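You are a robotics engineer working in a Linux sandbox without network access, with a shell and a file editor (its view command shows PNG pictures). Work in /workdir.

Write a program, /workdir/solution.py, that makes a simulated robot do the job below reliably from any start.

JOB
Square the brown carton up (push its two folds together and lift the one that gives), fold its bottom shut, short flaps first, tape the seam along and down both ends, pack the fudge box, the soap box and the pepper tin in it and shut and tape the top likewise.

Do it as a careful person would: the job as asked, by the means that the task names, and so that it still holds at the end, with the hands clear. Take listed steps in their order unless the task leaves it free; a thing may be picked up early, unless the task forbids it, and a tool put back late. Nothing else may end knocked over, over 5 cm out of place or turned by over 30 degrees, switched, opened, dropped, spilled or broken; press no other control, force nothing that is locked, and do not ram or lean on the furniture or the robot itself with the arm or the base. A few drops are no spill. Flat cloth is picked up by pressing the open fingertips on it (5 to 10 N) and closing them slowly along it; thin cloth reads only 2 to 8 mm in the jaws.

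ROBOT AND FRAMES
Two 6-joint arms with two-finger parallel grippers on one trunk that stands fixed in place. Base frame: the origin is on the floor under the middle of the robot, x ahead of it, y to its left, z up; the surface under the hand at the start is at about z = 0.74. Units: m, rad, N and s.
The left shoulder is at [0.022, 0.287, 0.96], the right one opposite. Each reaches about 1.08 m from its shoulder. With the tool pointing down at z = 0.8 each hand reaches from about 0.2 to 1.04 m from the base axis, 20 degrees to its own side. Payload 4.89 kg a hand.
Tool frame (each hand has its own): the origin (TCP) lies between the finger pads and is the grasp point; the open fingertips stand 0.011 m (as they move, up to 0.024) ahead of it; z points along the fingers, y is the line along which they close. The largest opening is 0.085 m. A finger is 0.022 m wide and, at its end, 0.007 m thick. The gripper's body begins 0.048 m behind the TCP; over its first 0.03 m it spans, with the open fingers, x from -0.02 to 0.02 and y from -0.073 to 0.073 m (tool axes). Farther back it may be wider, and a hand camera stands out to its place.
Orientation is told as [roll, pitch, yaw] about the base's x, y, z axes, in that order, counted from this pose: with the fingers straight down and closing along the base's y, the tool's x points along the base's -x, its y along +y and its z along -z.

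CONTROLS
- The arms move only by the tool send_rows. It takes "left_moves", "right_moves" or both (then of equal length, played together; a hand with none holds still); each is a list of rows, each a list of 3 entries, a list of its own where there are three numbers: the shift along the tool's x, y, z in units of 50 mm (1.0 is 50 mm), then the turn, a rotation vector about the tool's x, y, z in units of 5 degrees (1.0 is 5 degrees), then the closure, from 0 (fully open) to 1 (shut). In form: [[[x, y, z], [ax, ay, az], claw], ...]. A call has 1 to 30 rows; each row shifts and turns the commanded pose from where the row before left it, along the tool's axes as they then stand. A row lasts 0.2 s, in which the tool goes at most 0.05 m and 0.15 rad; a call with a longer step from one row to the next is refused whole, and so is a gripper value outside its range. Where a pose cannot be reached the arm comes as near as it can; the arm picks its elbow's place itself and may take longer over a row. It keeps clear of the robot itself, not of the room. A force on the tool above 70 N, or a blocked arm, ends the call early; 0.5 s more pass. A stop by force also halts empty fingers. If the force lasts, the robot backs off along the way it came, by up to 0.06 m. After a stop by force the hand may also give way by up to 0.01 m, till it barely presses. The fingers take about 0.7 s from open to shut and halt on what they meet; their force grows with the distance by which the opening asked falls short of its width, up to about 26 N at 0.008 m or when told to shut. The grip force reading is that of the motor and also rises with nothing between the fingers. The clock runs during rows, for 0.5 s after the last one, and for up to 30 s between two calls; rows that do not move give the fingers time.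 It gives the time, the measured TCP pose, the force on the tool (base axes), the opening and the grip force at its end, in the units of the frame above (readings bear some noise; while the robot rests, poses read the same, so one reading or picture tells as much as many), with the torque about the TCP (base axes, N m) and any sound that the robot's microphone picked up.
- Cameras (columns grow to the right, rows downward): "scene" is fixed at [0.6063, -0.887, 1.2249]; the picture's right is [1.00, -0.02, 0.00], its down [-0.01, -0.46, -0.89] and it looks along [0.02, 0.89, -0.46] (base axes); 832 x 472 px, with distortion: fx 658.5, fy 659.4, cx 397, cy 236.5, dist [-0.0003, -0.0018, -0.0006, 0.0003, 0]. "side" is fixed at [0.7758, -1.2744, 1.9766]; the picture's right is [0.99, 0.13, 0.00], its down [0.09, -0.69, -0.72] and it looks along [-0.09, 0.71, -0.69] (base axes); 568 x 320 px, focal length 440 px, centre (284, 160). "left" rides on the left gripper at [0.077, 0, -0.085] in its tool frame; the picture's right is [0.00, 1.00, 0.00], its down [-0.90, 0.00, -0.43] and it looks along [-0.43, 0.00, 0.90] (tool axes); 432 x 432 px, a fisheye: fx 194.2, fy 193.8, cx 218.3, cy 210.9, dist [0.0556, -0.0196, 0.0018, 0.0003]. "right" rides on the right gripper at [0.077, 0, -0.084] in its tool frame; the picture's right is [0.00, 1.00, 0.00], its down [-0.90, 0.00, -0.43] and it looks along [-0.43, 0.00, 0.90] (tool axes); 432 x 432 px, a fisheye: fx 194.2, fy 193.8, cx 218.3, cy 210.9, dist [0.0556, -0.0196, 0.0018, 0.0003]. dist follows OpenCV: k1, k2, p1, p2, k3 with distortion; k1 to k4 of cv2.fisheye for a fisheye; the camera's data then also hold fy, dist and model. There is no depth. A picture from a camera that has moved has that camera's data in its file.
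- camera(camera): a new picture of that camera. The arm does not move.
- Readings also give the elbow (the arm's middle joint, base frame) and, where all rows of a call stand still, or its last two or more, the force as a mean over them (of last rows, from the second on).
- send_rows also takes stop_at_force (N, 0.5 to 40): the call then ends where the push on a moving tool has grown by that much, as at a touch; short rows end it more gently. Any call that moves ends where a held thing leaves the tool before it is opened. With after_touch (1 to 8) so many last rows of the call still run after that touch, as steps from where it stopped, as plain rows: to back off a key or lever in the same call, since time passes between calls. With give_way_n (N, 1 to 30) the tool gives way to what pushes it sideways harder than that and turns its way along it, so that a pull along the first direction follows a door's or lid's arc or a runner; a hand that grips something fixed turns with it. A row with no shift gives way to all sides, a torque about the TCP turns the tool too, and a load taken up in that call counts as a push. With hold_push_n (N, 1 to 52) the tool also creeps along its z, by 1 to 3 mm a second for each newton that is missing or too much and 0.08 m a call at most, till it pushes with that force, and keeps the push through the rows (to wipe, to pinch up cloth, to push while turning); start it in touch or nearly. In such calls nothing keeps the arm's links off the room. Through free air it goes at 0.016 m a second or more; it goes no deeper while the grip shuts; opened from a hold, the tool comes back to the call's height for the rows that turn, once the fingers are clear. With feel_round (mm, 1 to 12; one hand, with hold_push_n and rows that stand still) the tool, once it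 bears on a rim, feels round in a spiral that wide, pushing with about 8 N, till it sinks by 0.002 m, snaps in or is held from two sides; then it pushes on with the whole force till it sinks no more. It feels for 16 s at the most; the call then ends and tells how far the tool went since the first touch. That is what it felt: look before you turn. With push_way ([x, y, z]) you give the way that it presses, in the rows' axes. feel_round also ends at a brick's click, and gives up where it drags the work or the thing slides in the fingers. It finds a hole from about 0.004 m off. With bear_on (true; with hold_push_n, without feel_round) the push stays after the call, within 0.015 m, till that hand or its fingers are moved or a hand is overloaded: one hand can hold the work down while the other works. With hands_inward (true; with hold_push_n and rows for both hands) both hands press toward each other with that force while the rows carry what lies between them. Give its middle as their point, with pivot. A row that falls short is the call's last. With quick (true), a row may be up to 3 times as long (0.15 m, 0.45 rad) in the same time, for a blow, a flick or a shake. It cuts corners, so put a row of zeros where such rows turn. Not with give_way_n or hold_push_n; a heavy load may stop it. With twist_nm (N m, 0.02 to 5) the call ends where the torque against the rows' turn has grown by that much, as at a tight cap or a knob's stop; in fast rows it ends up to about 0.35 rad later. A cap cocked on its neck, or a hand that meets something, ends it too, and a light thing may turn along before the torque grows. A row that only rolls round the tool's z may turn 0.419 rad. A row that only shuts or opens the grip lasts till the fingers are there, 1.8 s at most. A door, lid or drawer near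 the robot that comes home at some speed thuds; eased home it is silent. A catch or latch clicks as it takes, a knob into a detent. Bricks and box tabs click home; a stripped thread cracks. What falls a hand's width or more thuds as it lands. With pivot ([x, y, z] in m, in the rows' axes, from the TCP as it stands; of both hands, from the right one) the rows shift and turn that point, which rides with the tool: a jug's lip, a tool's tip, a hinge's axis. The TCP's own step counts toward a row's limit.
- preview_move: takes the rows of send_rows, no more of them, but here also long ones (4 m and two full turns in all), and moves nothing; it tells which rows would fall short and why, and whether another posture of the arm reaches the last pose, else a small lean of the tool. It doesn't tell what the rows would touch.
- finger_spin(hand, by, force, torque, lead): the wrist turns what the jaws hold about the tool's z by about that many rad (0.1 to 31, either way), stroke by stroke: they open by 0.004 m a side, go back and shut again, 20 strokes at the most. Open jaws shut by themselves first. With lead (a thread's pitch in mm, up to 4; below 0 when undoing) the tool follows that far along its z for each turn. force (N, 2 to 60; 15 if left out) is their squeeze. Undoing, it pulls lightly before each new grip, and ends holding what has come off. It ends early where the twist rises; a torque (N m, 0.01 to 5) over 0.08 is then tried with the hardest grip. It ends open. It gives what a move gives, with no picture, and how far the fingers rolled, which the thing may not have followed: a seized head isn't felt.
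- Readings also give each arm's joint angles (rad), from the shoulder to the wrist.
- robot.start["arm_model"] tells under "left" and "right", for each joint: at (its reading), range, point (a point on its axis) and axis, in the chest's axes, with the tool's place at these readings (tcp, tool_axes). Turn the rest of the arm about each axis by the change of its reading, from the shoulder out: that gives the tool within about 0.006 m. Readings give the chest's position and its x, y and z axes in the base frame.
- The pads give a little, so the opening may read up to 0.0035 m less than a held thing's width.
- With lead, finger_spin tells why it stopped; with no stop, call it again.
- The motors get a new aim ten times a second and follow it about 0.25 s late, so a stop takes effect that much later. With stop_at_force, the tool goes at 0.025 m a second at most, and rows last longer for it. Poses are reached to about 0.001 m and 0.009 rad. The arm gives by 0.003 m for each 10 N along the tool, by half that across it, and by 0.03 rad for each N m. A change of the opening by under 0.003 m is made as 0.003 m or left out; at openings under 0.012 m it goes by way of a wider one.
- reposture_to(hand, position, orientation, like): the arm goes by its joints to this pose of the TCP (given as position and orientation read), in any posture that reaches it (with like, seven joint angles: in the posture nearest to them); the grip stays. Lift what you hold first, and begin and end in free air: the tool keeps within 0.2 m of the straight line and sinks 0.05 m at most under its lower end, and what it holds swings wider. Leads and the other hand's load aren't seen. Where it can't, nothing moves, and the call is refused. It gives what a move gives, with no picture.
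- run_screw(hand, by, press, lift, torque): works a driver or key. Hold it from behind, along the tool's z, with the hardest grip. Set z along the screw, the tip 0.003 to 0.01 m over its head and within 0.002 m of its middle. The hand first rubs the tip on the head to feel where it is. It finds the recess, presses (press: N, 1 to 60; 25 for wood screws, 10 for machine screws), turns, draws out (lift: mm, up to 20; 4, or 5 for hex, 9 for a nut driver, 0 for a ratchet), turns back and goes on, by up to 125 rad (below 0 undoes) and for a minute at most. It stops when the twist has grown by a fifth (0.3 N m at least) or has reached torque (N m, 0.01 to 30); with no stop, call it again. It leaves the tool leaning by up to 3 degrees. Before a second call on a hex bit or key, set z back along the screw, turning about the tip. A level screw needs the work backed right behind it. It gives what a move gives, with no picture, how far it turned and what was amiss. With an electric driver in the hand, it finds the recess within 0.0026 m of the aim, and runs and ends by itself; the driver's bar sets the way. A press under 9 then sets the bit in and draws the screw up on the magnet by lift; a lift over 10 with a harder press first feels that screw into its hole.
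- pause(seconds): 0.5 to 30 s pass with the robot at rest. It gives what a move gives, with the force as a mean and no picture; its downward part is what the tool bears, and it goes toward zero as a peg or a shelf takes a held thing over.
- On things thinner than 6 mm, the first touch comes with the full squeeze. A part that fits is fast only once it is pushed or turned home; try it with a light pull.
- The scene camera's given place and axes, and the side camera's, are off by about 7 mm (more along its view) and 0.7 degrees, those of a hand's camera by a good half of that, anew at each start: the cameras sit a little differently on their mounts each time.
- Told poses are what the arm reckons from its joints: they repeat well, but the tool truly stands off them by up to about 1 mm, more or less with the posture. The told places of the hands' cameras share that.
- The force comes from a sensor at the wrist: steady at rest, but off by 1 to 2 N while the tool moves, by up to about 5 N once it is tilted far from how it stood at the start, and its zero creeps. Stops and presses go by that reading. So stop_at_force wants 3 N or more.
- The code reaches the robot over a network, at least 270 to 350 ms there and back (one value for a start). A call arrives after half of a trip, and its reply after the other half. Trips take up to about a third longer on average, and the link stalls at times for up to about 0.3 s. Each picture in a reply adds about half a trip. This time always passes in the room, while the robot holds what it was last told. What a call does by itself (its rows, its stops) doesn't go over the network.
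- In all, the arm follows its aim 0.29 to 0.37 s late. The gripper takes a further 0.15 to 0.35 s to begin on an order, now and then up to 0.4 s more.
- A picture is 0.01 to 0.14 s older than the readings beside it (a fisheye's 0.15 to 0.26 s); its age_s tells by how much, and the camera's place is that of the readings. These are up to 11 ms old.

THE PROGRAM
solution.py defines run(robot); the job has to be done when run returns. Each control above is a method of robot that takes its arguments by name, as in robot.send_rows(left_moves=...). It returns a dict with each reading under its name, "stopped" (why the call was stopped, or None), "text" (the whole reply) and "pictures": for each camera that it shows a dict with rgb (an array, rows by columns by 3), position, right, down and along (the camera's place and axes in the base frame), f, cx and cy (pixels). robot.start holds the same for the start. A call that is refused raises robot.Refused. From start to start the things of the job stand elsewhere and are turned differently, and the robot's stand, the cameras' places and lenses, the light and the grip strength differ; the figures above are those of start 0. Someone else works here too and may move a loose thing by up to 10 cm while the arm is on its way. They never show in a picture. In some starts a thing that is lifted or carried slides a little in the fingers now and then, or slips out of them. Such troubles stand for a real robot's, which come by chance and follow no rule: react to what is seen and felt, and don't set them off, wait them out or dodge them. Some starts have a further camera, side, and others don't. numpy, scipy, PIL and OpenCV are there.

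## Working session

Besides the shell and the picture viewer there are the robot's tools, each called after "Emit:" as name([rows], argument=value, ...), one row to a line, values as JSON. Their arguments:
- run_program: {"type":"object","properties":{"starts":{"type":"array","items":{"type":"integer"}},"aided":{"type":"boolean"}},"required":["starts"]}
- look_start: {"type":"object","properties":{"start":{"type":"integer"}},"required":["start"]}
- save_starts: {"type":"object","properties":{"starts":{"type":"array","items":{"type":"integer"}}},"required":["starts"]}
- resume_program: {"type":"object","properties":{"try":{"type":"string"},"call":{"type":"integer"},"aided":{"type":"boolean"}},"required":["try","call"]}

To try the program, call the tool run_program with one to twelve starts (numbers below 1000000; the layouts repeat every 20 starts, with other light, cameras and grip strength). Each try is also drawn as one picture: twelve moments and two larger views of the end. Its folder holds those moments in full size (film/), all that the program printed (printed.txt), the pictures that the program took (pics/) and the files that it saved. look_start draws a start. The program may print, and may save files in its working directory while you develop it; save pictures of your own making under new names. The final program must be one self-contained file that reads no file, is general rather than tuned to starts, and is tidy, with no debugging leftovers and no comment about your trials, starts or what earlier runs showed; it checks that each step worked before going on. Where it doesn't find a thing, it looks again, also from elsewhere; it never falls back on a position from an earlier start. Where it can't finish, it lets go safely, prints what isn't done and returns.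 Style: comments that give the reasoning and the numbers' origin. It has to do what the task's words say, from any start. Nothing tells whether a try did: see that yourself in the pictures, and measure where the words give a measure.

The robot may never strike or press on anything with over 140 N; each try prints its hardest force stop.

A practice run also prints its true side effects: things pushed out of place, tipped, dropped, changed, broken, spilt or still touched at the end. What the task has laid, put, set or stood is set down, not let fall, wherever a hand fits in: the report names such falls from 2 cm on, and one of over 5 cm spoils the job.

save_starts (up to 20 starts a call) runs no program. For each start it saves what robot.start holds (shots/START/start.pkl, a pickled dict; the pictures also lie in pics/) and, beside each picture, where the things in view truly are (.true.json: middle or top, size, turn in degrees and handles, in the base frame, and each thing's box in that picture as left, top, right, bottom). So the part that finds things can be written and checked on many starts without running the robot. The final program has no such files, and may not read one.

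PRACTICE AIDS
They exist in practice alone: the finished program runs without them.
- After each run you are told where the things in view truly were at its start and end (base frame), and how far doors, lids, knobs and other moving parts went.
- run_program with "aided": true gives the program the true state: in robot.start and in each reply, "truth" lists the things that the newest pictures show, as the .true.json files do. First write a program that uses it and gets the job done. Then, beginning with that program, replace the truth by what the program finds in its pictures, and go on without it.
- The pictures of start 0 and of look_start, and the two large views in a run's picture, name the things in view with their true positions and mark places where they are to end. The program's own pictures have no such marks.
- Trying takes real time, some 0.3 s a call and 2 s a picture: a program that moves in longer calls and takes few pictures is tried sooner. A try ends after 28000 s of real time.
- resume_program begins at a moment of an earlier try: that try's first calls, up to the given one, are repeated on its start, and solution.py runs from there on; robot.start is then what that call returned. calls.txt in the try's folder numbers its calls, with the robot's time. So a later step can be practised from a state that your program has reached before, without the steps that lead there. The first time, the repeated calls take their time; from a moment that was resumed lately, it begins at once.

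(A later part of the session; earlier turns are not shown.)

```bash
cd /workdir; ls runs | tail -30; md5sum solution.py; wc -l src/*.py; ls runs/058_start557 runs/058_start557/pics | head -80
```

```text
051_start318
052_start300
053_start300
054_start300
055_start300
056_start300
057_start400
057_start402
057_start403
057_start405
057_start406
057_start407
057_start408
057_start409
057_start410
057_start413
057_start414
057_start417
058_start501
058_start504
058_start506
058_start511
058_start512
058_start515
058_start516
058_start518
058_start519
058_start525
058_start540
058_start557
b737e3e291abd4d48e30c6fced5b21e6  solution.py
   109 src/a_geometry.py
   207 src/b_motion.py
   279 src/c_vision.py
   278 src/d_things.py
   546 src/e_poses.py
   864 src/f_job.py
   107 src/z_debug.py
  2390 total
runs/058_start557:
calls.txt
film
film.png
pics
printed.txt
solution.py

runs/058_start557/pics:
000_left.json
000_left.png
000_right.json
000_right.png
000_scene.json
000_scene.png
000_side.json
000_side.png
002_left.json
002_left.png
003_right.json
003_right.png
007_left.json
007_left.png
008_right.json
008_right.png
012_left.json
012_left.png
013_right.json
013_right.png
017_left.json
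017_left.png
018_right.json
018_right.png
022_left.json
022_left.png
023_right.json
023_right.png
043_left.json
043_left.png
044_right.json
044_right.png
048_left.json
048_left.png
049_right.json
049_right.png
069_left.json
069_left.png
070_right.json
070_right.png
074_left.json
074_left.png
075_right.json
075_right.png
094_left.json
094_left.png
095_right.json
095_right.png
099_left.json
099_left.png
100_right.json
100_right.png
124_left.json
124_left.png
125_right.json
125_right.png
128_left.json
128_left.png
129_right.json
129_right.png
145_left.json
145_left.png
146_right.json
146_right.png
149_left.json
149_left.png
150_right.json
150_right.png
161_left.json
161_left.png
162_right.json
```

```bash
cd /workdir; cat runs/058_start557/printed.txt; cat runs/058_start501/printed.txt; cat ends.py
```

```text
tape, try 1: the tape gun cannot be brought within reach
tape, try 2: the tape gun cannot be brought within reach
tape, try 3: the tape gun cannot be brought within reach
tape, try 4: the tape gun cannot be brought within reach
tape, try 5: the tape gun cannot be brought within reach
tape, try 6: the tape gun cannot be brought within reach
Stopped, because the tape gun cannot be brought within reach. Not done: shutting and taping its bottom, standing it on its bottom, packing the fudge box, packing the soap box, packing the pepper tin, shutting and taping its top, putting the tape gun back.
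tape, try 1: the roller is caught
tape, try 1: the roller is caught
tape, try 2: the carton is not found
tape, try 3: the carton is not found
tape, try 4: the carton is not found
tape, try 5: the carton is not found
tape, try 6: the carton is not found
Stopped, because the carton is not found. Not done: shutting and taping its top, putting the tape gun back.
import sys,glob,json,numpy as np
from PIL import Image,ImageDraw
def checks(run):
    out=[]
    for f in sorted(glob.glob(run+'/pics/*_left.json'),key=lambda f:int(f.split('/')[-1].split('_')[0])):
        n=int(f.split('/')[-1].split('_')[0]); g=f'{run}/pics/{n+1:03d}_right.json'
        try: a,b=json.load(open(f)),json.load(open(g))
        except FileNotFoundError: continue
        u,v=(np.array(x['along'][:2]) for x in (a,b))
        if min(np.linalg.norm(u),np.linalg.norm(v))>.25 and u@v/np.linalg.norm(u)/np.linalg.norm(v)<-.9 and a['position'][2]>1.05: out.append((f[:-4]+'png',g[:-4]+'png'))
    return out
runs=[r for p in sys.argv[2:] for r in sorted(glob.glob('runs/'+p))]
S=250; im=Image.new('RGB',(S*6,S*len(runs))); d=ImageDraw.Draw(im)
for j,r in enumerate(runs):
    c=checks(r); print(r,[x[0].split('/')[-1] for x in c])
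    for i,f in enumerate([*c[0],*c[-1]] if c else []):
        im.paste(Image.open(f).crop((126,20,306,200)).resize((S,S),Image.LANCZOS).point(lambda v:min(255,int(255*(v/255)**.7))),(S*i,S*j))
    s=Image.open(sorted(glob.glob(r+'/film/*.png'))[-1]); im.paste(s.resize((2*S,int(2*S*s.height/s.width))).crop((0,20,2*S,20+S)).point(lambda v:min(255,int(255*(v/255)**.7))),(4*S,S*j)); d.text((3,S*j+3),r[-8:],fill='yellow')
im.save(sys.argv[1])
```

```bash
cd /workdir; python3 ends.py v/a.png '058_start501' '058_start504' '058_start511' '058_start512' '058_start515' '058_start516'; python3 ends.py v/b.png '058_start518' '058_start519' '058_start506' '058_start525' '058_start540'
```

```text
runs/058_start501 ['102_left.png', '119_left.png', '378_left.png', '382_left.png', '400_left.png', '438_left.png', '452_left.png', '460_left.png', '517_left.png', '531_left.png']
runs/058_start504 ['104_left.png', '121_left.png', '257_left.png', '261_left.png', '300_left.png', '314_left.png', '323_left.png', '349_left.png', '380_left.png', '395_left.png', '527_left.png']
runs/058_start511 ['143_left.png', '160_left.png', '302_left.png', '306_left.png', '324_left.png', '363_left.png', '376_left.png', '385_left.png', '442_left.png', '457_left.png', '593_left.png']
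runs/058_start512 ['103_left.png', '120_left.png', '259_left.png', '263_left.png', '282_left.png', '320_left.png', '334_left.png', '343_left.png', '400_left.png', '415_left.png', '544_left.png']
runs/058_start515 ['123_left.png', '140_left.png', '334_left.png', '339_left.png', '356_left.png', '395_left.png', '408_left.png', '417_left.png', '525_left.png', '540_left.png', '674_left.png']
runs/058_start516 ['083_left.png', '101_left.png', '240_left.png', '244_left.png', '253_left.png', '271_left.png', '310_left.png', '324_left.png', '332_left.png', '405_left.png', '533_left.png']
runs/058_start518 ['101_left.png', '118_left.png', '251_left.png', '255_left.png', '273_left.png', '312_left.png', '326_left.png', '334_left.png', '392_left.png', '407_left.png', '539_left.png']
runs/058_start519 ['123_left.png', '140_left.png', '277_left.png', '282_left.png', '300_left.png', '339_left.png', '352_left.png', '361_left.png', '365_left.png', '387_left.png', '418_left.png', '433_left.png', '562_left.png']
runs/058_start506 ['103_left.png', '123_left.png', '140_left.png', '277_left.png', '281_left.png', '301_left.png', '339_left.png', '436_left.png', '451_left.png', '606_left.png']
runs/058_start525 ['103_left.png', '120_left.png', '265_left.png', '288_left.png', '326_left.png', '340_left.png', '349_left.png', '406_left.png', '421_left.png', '553_left.png']
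runs/058_start540 ['126_left.png', '143_left.png', '281_left.png', '285_left.png', '294_left.png', '333_left.png', '347_left.png', '355_left.png', '412_left.png', '430_left.png', '445_left.png', '576_left.png']
```

View /workdir/v/a.png

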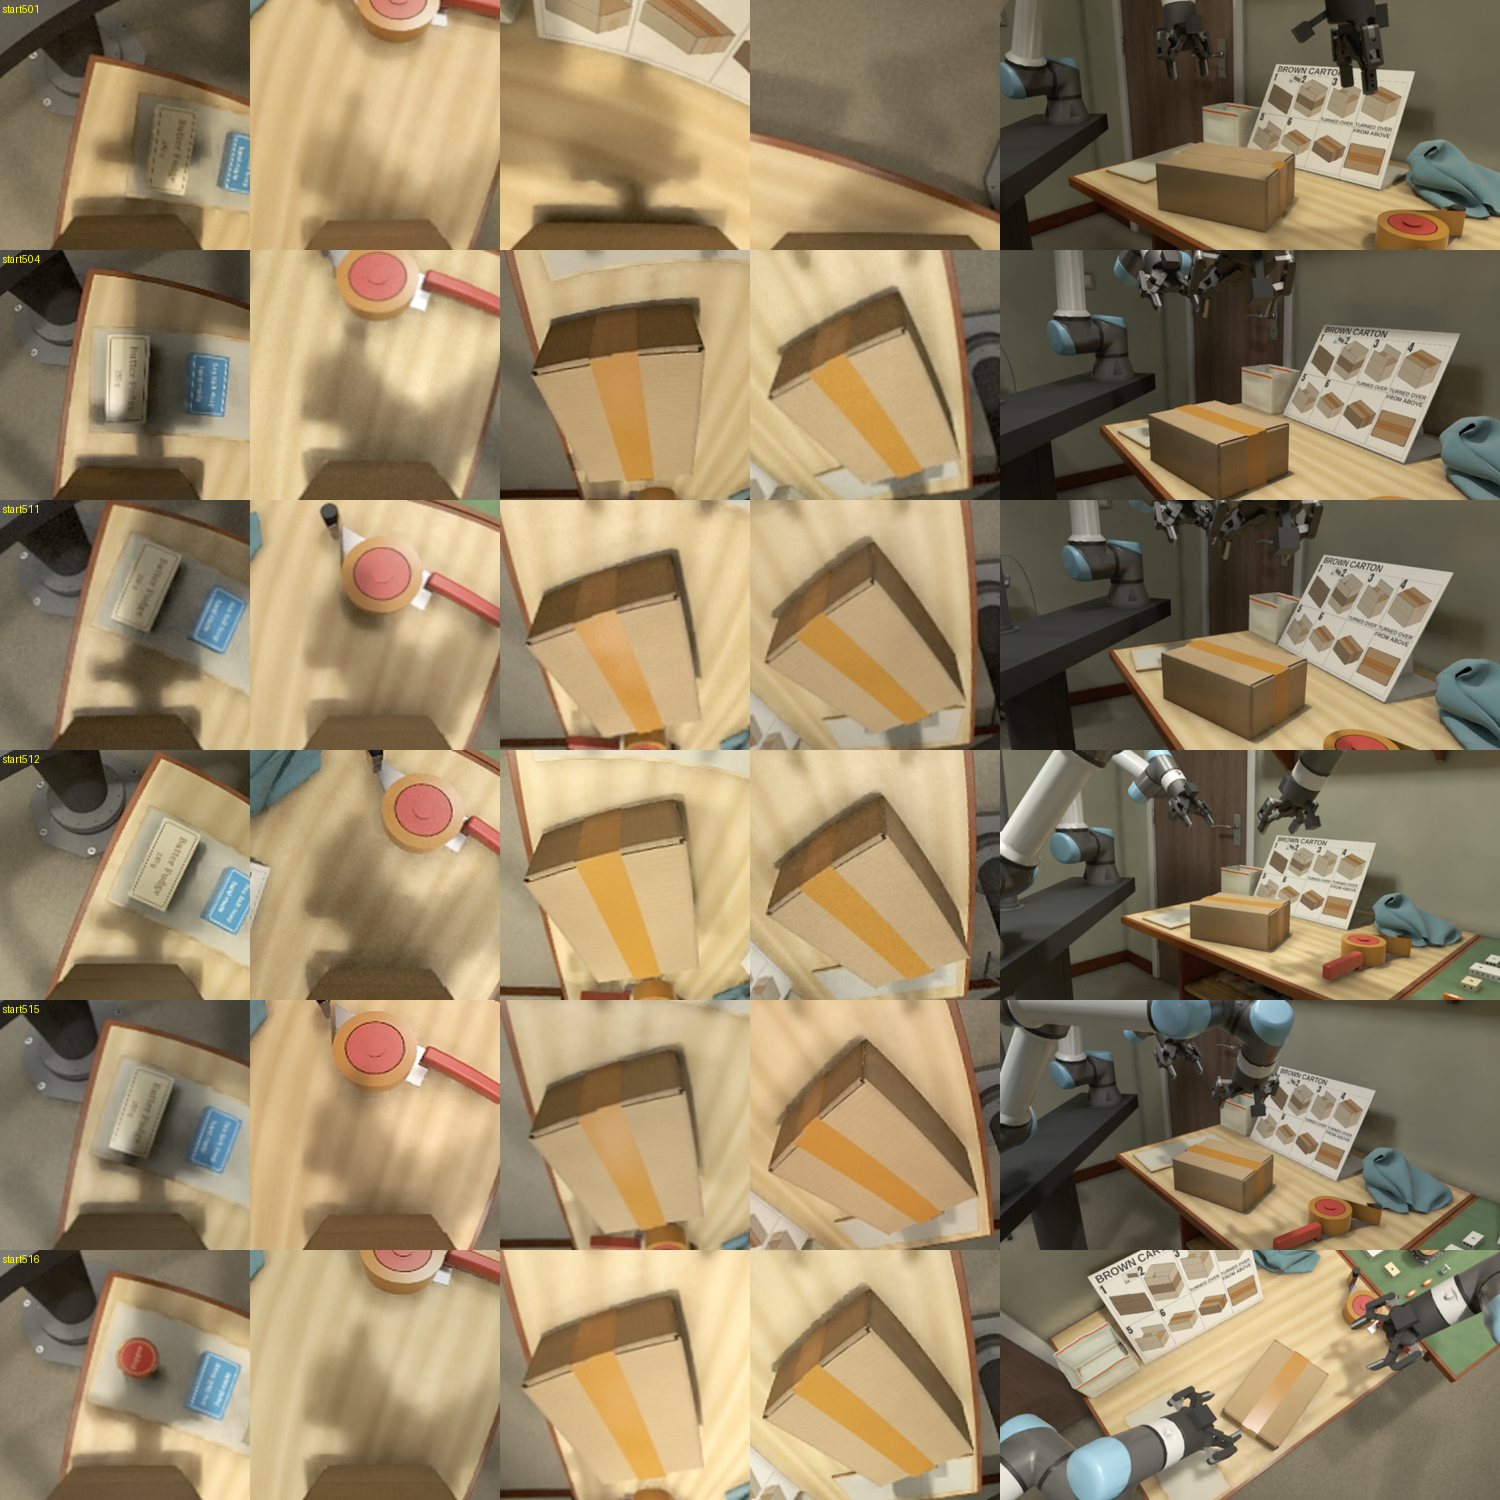

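View /workdir/v/b.png

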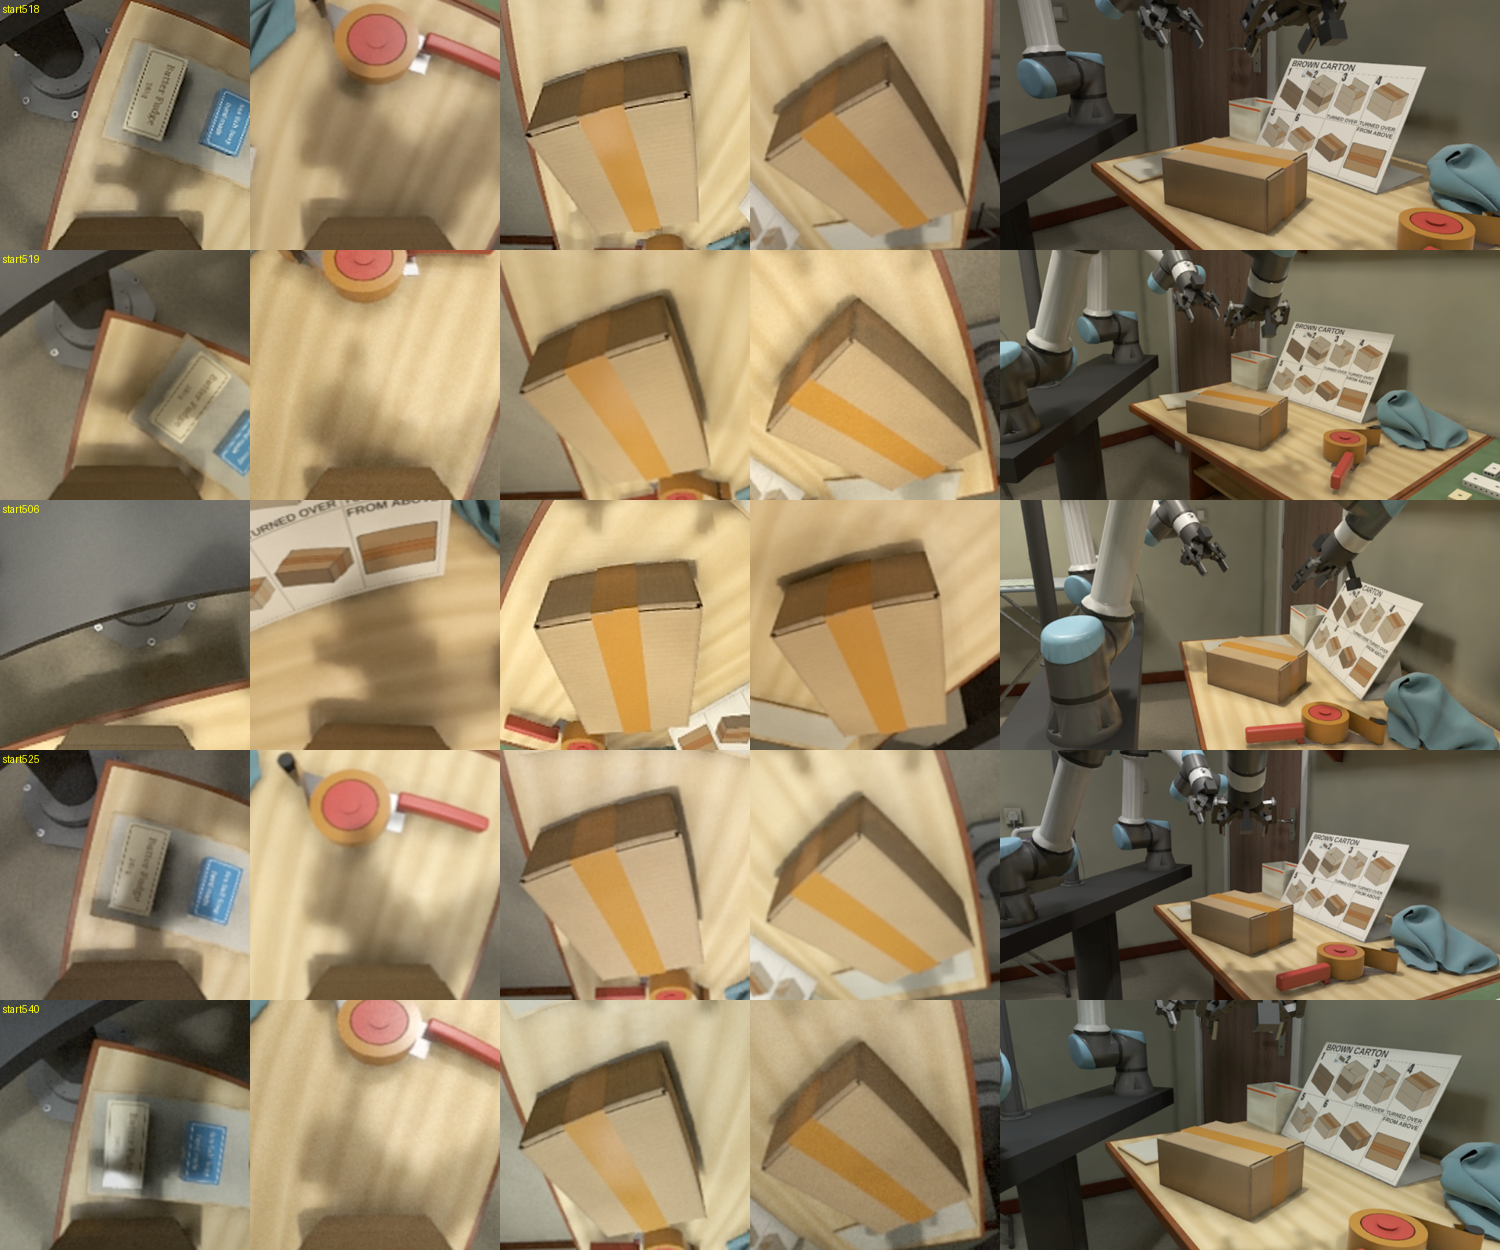

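```bash
cd /workdir; cat ends2.py | head -30; python3 ends2.py v/a.png '058_start50[46]' '058_start51*' '058_start525' '058_start540'; cat src/f_job.py | sed -n 330,700p
```

```text
import sys
exec(open('ends.py').read().split("runs=[")[0])
runs=[r for p in sys.argv[2:] for r in sorted(glob.glob('runs/'+p))]
S=215; im=Image.new('RGB',(S*6,S*((len(runs)+2)//3))); d=ImageDraw.Draw(im)
num=lambda c:int(c[0].split('/')[-1].split('_')[0])
for j,r in enumerate(runs):
    c=checks(r); b=next(a for a,n in zip(c,c[1:]) if num(n)-num(a)<=6 and num(a)>200)
    for i,f in enumerate(b):
        im.paste(Image.open(f).crop((116,20,316,220)).resize((S,S),Image.LANCZOS).point(lambda v:min(255,int(255*(v/255)**.7))),(S*(i+2*(j%3)),S*(j//3)))
    d.text((3+2*S*(j%3),S*(j//3)+3),r[-8:],fill='blue')
im.save(sys.argv[1])
    def move_carton(self, wish):
        self.carry(wish, self.state, self.state.level + 0.02)
        self.expect(self.state, 'the carton has fallen over')

    def carry(self, wish, state, high):
        """Both hands clamp the carton by its short walls and set it down near a wished place."""
        arms, room, turned = self.arms, self.room, 90 * (state != self.state)
        self.approach_carton(lambda place: over_walls(place, self.state.top))
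        start = self.carton, self.state.level
        place, margin = room.landing(start, wish, state.level, high, turned)
        require(margin > -0.005, 'there is no room to carry the carton')
        ways = room.carrying_plan(start, (place, state.level), high, turned)[0]

        def go(first, last, **options):
            return arms.go(**{hand: way[first:last] for hand, way in ways.items()}, **options)

        def squeeze():
            right, left = (arms.force(hand) - zeros[hand] for hand in ('right', 'left'))
            return (right - left) @ unit(arms.aim['right'][0] - arms.aim['left'][0]) / 2

        go(0, 1, step=0.025, swing=0.1)
        zeros = self.zeros()
        go(1, 2, step=0.004)
        require(squeeze() > 9, 'the carton is not felt between the hands')
        self.clamped = True
        go(2, 3, step=0.01)
        go(3, -2, step=0.012, swing=0.07)
        require(squeeze() > 6, 'the carton has left the hands')
        go(-2, -1, step=0.01)
        self.release_carton()
        self.carton = place
        arms.go(step=0.025, swing=0.1, **over_walls(place, state.top))

    def release_carton(self):
        """Lowers a clamped carton till the table takes it, and parts the hands."""
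        arms = self.arms
        if self.clamped:
            low = min(arms.aim[hand][0][2] for hand in HANDS) - TABLE - 0.045
            arms.go(touch=4, step=0.003, **{hand: shifted(arms.aim[hand], -low * Z) for hand in HANDS})
            self.clamped = False
            left, right = (arms.aim[hand][0] for hand in HANDS)
            self.carton = np.r_[(left + right)[:2] / 2, np.arctan2(*(right - left)[1::-1])]
            arms.go(step=0.005, **{hand: shifted(arms.aim[hand], 0.03 * s * axes(self.carton)[0])
                                   for hand, s in SIDE.items()})

    def make_room(self, least=0.003):
        """Brings the carton to where the arms have room for the flaps and the tape."""
        for _ in range(3):
            if min(self.room.work_margins(self.carton, self.state.lower)) > least:
                return
            goal = self.room.work_place(self.state.lower)
            if norm((goal - self.carton) * [1, 1, 0.2]) < 0.015:
                return
            self.move_carton(goal)
        raise Trouble('the carton does not come to its place')

    def approach_for_work(self, hover):
        """Where the carton turns out to have been pushed too far, the next try first brings it back."""
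        def checked(place):
            self.carton = place
            require(min(self.room.work_margins(place, self.state.lower)) > -0.012, 'the carton has left its place')
            return hover(place)

        self.make_room(-0.004)
        self.approach_carton(checked)

    # ---- the flaps

    def sweep_flaps(self, poses, start, end, **options):
        angles = np.linspace(start, end, abs(end - start) // 6 + 2)[1:]
        ways = [poses(self.carton, self.state.level, angle) for angle in angles]
        return self.arms.play({hand: [way[hand] for way in ways] for hand in HANDS}, **options)

    def fold_short_flaps(self):
        """Held at 152 degrees for 8 s, they spring back to about 90."""
        arms, level = self.arms, self.state.level
        self.approach_for_work(lambda place: on_short_flaps(place, level + 0.08, -25))
        arms.go(step=0.02, **on_short_flaps(self.carton, level, -25))
        require(not self.sweep_flaps(on_short_flaps, -25, 152, touch=18), 'a short flap is blocked')
        arms.rest(8)
        self.sweep_flaps(on_short_flaps, 152, 100)
        arms.go(step=0.015, **on_short_flaps(self.carton, level + 0.01, 70))
        arms.go(step=0.025, **on_short_flaps(self.carton, level + 0.13, 60))
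        self.expect(self.state._replace(upper=SHORTS_IN), 'the short flaps have not stayed in')

    def fold_long_flaps(self):
        """Held shut for 8 s, they stay near enough for one hand to press both down."""
        arms, level = self.arms, self.state.level
        self.approach_for_work(lambda place: on_long_flaps(place, level + 0.075, -15))
        arms.go(step=0.02, **on_long_flaps(self.carton, level, -15))
        if self.sweep_flaps(on_long_flaps, -15, 86, touch=15):
            # They jam on the edges of a short flap that stands over 10 degrees proud.
            self.free_hands()
            self.fold_short_flaps()
            raise Trouble('a long flap is blocked')
        self.sweep_flaps(on_long_flaps, 86, 92)
        arms.rest(8)
        self.sweep_flaps(on_long_flaps, 92, 40)
        arms.go(step=0.025, **on_long_flaps(self.carton, level + 0.09, 20))
        self.expect(self.state._replace(upper=AJAR), 'the long flaps have not stayed in')

    # ---- the tape

    def check_gun(self):
        """It can slide as far as its handle's end, 0.1 m along the line that halves the tool's z and x."""
        own = grid(np.arange(-0.03, 0.1, 0.0025), span(0.035, 0.0025), self.slips['right'][2] + span(0.27, 0.045))
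        self.check_slip('right', GUN, (GUN_GRIP[0] + GUN_MID * Z, GUN_GRIP[1]), self.look(['right'])[0], 0.33,
                        own @ turn(np.pi / 4 * Z).T)
        require(norm(self.slips['right'][:2]) < 0.05, 'the tape gun has slid too far')

    def gun_room(self):
        return self.room.for_handling('tape gun', self.carton, self.state)

    def spy_gun(self):
        def hover(gun):
            (grip, _), _ = self.gun_room().way_to_move_gun(gun, gun)
            return {'right': on_gun(gun, 0.1, grip) + (0.4,)}

        self.put_gun_back()
        if self.gun_astray:
            self.recover_gun()
        self.gun_astray = True      # unless it is found
        self.room.gun = self.home_in('tape gun', self.room.gun, self.find_gun, hover)
        self.gun_astray = False
        if self.gun_home is None:
            self.gun_home = self.room.gun
        return self.room.gun

    def clear_of_gun(self, pose, distance):
        """Where the arm has room, the hand comes and goes along its own axis: that takes it past a plate on top."""
        leads = (shifted(pose, distance * unit(steeper * Z - pose[1][:, 2])) for steeper in (0, 1, 10))
        return best(leads, lambda lead: [self.gun_room().margin({'right': lead})], 0.005)[0]

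    def reach_for_gun(self, gun, grip):
        arms, pose = self.arms, on_gun(gun, 0, grip)
        arms.travel(right=on_gun(gun, 0.1, grip) + (0.4,))
        arms.go(step=0.025, right=self.clear_of_gun(pose, 0.065))
        require(not arms.go(touch=8, step=0.005, right=pose), 'the hand has come down on the tape gun')

    def grip_gun(self, grip):
        self.arms.grip('right', grip[2])
        self.slips['right'] = np.zeros(3)
        # The handle is 19 by 30 mm.
        require(grip[2] < 1 or 0.015 < self.arms.opening('right') < 0.036, "the tape gun's handle is not in the jaws")

    def release_gun(self):
        arms = self.arms
        arms.grip('right', 0.4)
        del self.slips['right']
        self.gun_way = []
        arms.go(step=0.01, right=self.clear_of_gun(arms.aim['right'], 0.05))
        arms.shift('right', max(0, TABLE + 0.13 - arms.aim['right'][0][2]) * Z)

    def move_gun(self, gun, goal):
        (grip, goal), _ = self.gun_room().way_to_move_gun(gun, goal)
        self.reach_for_gun(gun, grip)
        self.grip_gun(grip)
        self.arms.go(step=0.008, swing=0.06, right=level_way(gun, goal, 0.001, grip))
        self.room.gun = goal
        self.release_gun()

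    def seek_gun(self):
        """Looks from two sides, which tells its height, and first where it was last. Gives its place and lie."""
        room = self.room
        for near in (room.gun, *(moved(room.table, x, 0.15) for x in (0.85, 0.6, 0.3))):
            views = []
            for aside in (40, -50, 90, -5):
                if len(views) < 2:
                    with contextlib.suppress(Trouble):
                        self.arms.travel(**room.watching(spot(near, 0, 0, 0.04), ['right'], aside))
                        views += self.look(['right'])
            require(views, 'the tape gun cannot be looked for')
            gun, lie, sure = find_fallen_gun(views, around(near, 0.25, 0, 0.006))
            if sure:
                room.gun = gun
                return gun, lie
        raise Trouble('the tape gun is not found')

    def recover_gun(self):
        """Lays a fallen gun hub up and within reach again, with a look after each step."""
        self.free_hands()
        for _ in range(8):
            gun, lie = self.seek_gun()
            room = self.gun_room()
            place = room.place_to_raise_gun(gun) if lie == HUB_UP else room.place_to_right_gun(gun, lie)
            can_grip = lie != ON_NOSE and room.way_to_move_gun(gun, place)[1] > -0.005
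            if lie == HUB_UP and can_grip:
                return
            if lie != HUB_UP and norm(wrap(place - gun) * [1, 1, 0.1]) < 0.01:
                self.right_gun(place, lie)
            elif can_grip:
                self.move_gun(gun, place)
            else:
                self.drag_gun(gun, lie)
        raise Trouble('the tape gun cannot be laid hub up')

    def right_gun(self, gun, lie):
        arms = self.arms
        if lie == HUB_DOWN:
            self.reach_for_gun(gun, GUN_GRIP)
            self.grip_gun(GUN_GRIP)
            arms.go(step=0.012, swing=0.09, right=list(onto_nose(gun)))
            arms.shift('right', -GUN_LOW * Z, touch=4, step=0.002)
            self.release_gun()
            arms.shift('right', 0.1 * Z)        # past the raised handle
        else:
            above, beside, beyond = self.gun_room().way_to_touch(tipping(gun, lie)[0])[0]
            arms.travel(right=above)
            require(not arms.go(touch=6, step=0.005, right=beside), 'the hand has come down on the tape gun')
            arms.go(touch=15, step=0.005, right=beyond)
            arms.shift('right', 0.08 * Z)

    def drag_gun(self, gun, lie):
        """Fingertips pressed on its roll with twice its weight draw it nearer."""
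        arms = self.arms
        top = to_base(gun, lying(lie, HUB - 0.012 * EY) + (0.041 if lie[0] % 180 else GUN_MID) * Z)
        pull = (spot(self.room.table, 0.74, 0.13) - top) * [1, 1, 0]
        pull *= min(1, 0.1 / norm(pull))
        (above, on, _), margin = self.gun_room().way_to_touch([top + 0.06 * Z, top - 0.02 * Z, top + pull])
        require(margin > -0.02, 'the tape gun is out of reach')
        arms.travel(right=above)
        zeros = self.zeros()
        require(arms.go(touch=5, step=0.005, right=on), 'the tape gun is not felt')
        self.press(['right'], 13, zeros)
        arms.shift('right', pull, step=0.005)
        self.lift_off(['right'])

    def take_gun(self):
        """Picks the gun up and turns it nose down."""
        arms, room = self.arms, self.gun_room()
        for _ in range(4):
            gun = self.spy_gun()
            place = room.place_to_raise_gun(gun)
            (grip, goal), _ = room.way_to_move_gun(gun, place)
            if grip is GUN_GRIP and np.allclose(goal[:2], place[:2]):
                break
            self.move_gun(gun, place)
        else:
            raise Trouble('the tape gun cannot be brought within reach')
        zero = arms.force('right')
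        self.reach_for_gun(gun, grip)
        view = self.look(['right'])[0]

        def seen_there(nearer):
            # From so close, an error of 3 mm in the camera's distance spoils the fit.
            view.remount(self.mounts['right'] + [0, 0, nearer, 0, 0, 0])
            seen, sure = self.find_gun([view], gun, 0.03)
            return sure and norm((seen - gun) * [1, 1, 0.06]) < 0.01

        require(any(map(seen_there, (0, 0.003, -0.003, 0.006, -0.006))), 'the tape gun is not between the fingers')
        self.grip_gun(grip)
        self.gun_astray = True      # till it has been laid down in good order
        self.gun_way = level_way(gun, place, GUN_LOW)[::1 if norm(place - gun) else 6] + list(standing_up(place))
        arms.go(step=0.012, swing=0.09, right=self.gun_way)
        require((zero - self.zeros()['right'])[2] > 3, 'the tape gun has not come up')
        self.check_gun()

    def put_gun_back(self):
        """Takes the gun back along the way that it came."""
        arms = self.arms
        if self.roller is not None:
            self.leave_seam()
        if 'right' not in self.slips:
            return
        if self.gun_way and arms.opening('right') > 0.012:
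            with contextlib.suppress(Trouble):
                self.check_gun()
            way = [self.holding('right', pose) for pose in self.gun_way]
            nearest = np.argmin([apart(arms.aim['right'], pose, 0.1, 0.1) for pose in way])
            arms.go(step=0.025, swing=0.09, right=way[nearest])
            arms.go(step=0.012, swing=0.09, right=way[nearest::-1])
            self.gun_astray = not arms.shift('right', -2 * GUN_LOW * Z, touch=6, step=0.003)
        self.release_gun()

    def return_gun(self):
        """The gun has to end where it was taken from, also if it has been dropped."""
        for _ in range(5):
            gun = self.spy_gun()
            if norm(gun[:2] - self.gun_home[:2]) < 0.025 and abs(wrap(gun[2] - self.gun_home[2])) < 0.25:
                self.gun_home = None
                return
            self.move_gun(gun, self.gun_home)
        raise Trouble('the tape gun is not in its place')

    def move_roller(self, *way, step=0.005, swing=0.04):
        for self.roller in way:
            pose = self.holding('right', rolling(self.carton, self.state.level, *self.roller))
            self.arms.go(step=step, swing=swing, right=pose)

    def land(self, point, normal, force):
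        """Sets the roller on a face. Gives a function that rolls it on through points with that force."""
        normal = np.array(normal, float)
        x = axes(self.carton)[0]
        self.move_roller(np.r_[point[:2] + AIR * normal, point[2]], step=0.01)
        self.check_gun()
        zero, off = self.arms.force('right'), AIR       # off learns by force where the face truly is

        def roll(*points):
            nonlocal off
            for *axle, nose in points:
                self.move_roller(np.r_[axle + off * normal - force * give(nose) @ normal, nose])
                felt = (self.arms.force('right') - zero) @ np.c_[x, Z]
                off += np.clip(0.7 * (felt @ normal - force) * (normal @ give(nose) @ normal), -0.003, 0.003)
                require(abs(felt @ normal[::-1]) < 6, 'the roller is caught')
            return felt @ normal

        require(any(roll(point) > force - 1.8 for _ in range(10)), 'the roller finds no card')
        return roll

    def lay_tape(self):
        arms, place, level = self.arms, self.carton, self.state.level
        self.land(UP_THE_END[0], (1, 0), 6.5)(*UP_THE_END[1:])
        self.move_roller(*[(x, z, NOSE_START) for x, z in ROUND_THE_EDGE])
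        roll = self.land(ONTO_THE_TOP[0], (0, 1), 8)
        roll(*ONTO_THE_TOP[1:])
        # The first 60 mm of tape hold the flaps while the left hand changes sides.
        self.state = self.state._replace(upper=SHUT)
        self.lift_off(['left'])
        arms.go(step=0.02, left=out_of_the_way(place, level))
        roll(ONTO_THE_TOP[-1], *ALONG_THE_TOP)
        arms.go(step=0.02, left=beside_tape(place, level, 0.03))
        zeros = self.zeros()
        arms.go(step=0.008, left=beside_tape(place, level, 0.003))
        self.press(['left'], 17, zeros)
        self.move_roller(*[(-x, z, NOSE_END) for x, z in ROUND_THE_EDGE[::-1]])
        roll = self.land(DOWN_THE_END[0], (-1, 0), 6.5)
        roll(*DOWN_THE_END[1:])
        # Tipping the gun brings its blade onto the tape, which parts with a snap.
        arms.heard = ''
        for nose in range(NOSE_END - 8, NOSE_CUT - 1, -3):
            roll((-WALL_X, LEG_Z, nose))
            if 'snap' in arms.heard:
                return
        # Otherwise it parts when the gun, tipped farther, is drawn up and away.
        self.move_roller((-WALL_X - 0.015, LEG_Z, NOSE_CUT - 8))
        self.leave_seam()
        require('snap' in arms.heard, 'the tape is not cut')

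    def leave_seam(self):
        """From anywhere on the roller's way, the gun goes back to the right of the carton."""
        x, z, nose = self.roller
        out = np.clip(x * 1.25, -0.16, 0.19) if z < TOP_Z - 0.01 else x
        self.move_roller((out, z + 0.015 * (out == x), nose), step=0.006)
        taped = self.state.upper == SHUT        # loose flaps would spring up and catch the left hand
        if taped:
            self.lift_off(['left'])
            self.arms.go(step=0.02, left=out_of_the_way(self.carton, self.state.level))
        over = [(out, 0.11, nose)] + [(0, 0.11, 0)] * bool(out < 0) + [(0.19, 0.11, NOSE_START)]
        self.move_roller(*over if out < 0.17 else [(0.19, z, nose)], step=0.02, swing=0.08)
        self.roller = None
        if taped:
            self.arms.shift('left', 0.06 * Z)

    def tape(self):
        """The left hand holds the flaps down; the gun rolls up the right end, along and down the left end."""
        arms, level, shut = self.arms, self.state.level, self.state._replace(upper=SHUT)
        if self.gun_astray:
            self.attempt(self.spy_gun)      # while the left arm can keep out of the way
        self.approach_for_work(lambda place: {**self.watching(place), 'left': astride(place, level, 0.12)})
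        zeros = self.zeros()
        arms.go(step=0.01, left=astride(self.carton, level, 0.006))
        self.press(['left'], 17, zeros)
        views = self.look()
        (place, score), before = (find_carton(state, views, self.carton, 0.008) for state in (shut, self.state))
        require(score >= before[1], 'the flaps are not shut under the hand')
        self.carton = place
        self.take_gun()
        self.press(['left'], 17, zeros)
        self.move_roller((0.19, max(LEG_Z, 0.057 - level), NOSE_START), step=0.02, swing=0.08)
        self.check_gun()
        self.lay_tape()Traceback (most recent call last):
  File "/workdir/ends2.py", line 7, in <module>
    c=checks(r); b=next(a for a,n in zip(c,c[1:]) if num(n)-num(a)<=6 and num(a)>200)
                   ~~~~^^^^^^^^^^^^^^^^^^^^^^^^^^^^^^^^^^^^^^^^^^^^^^^^^^^^^^^^^^^^^^
StopIteration
```

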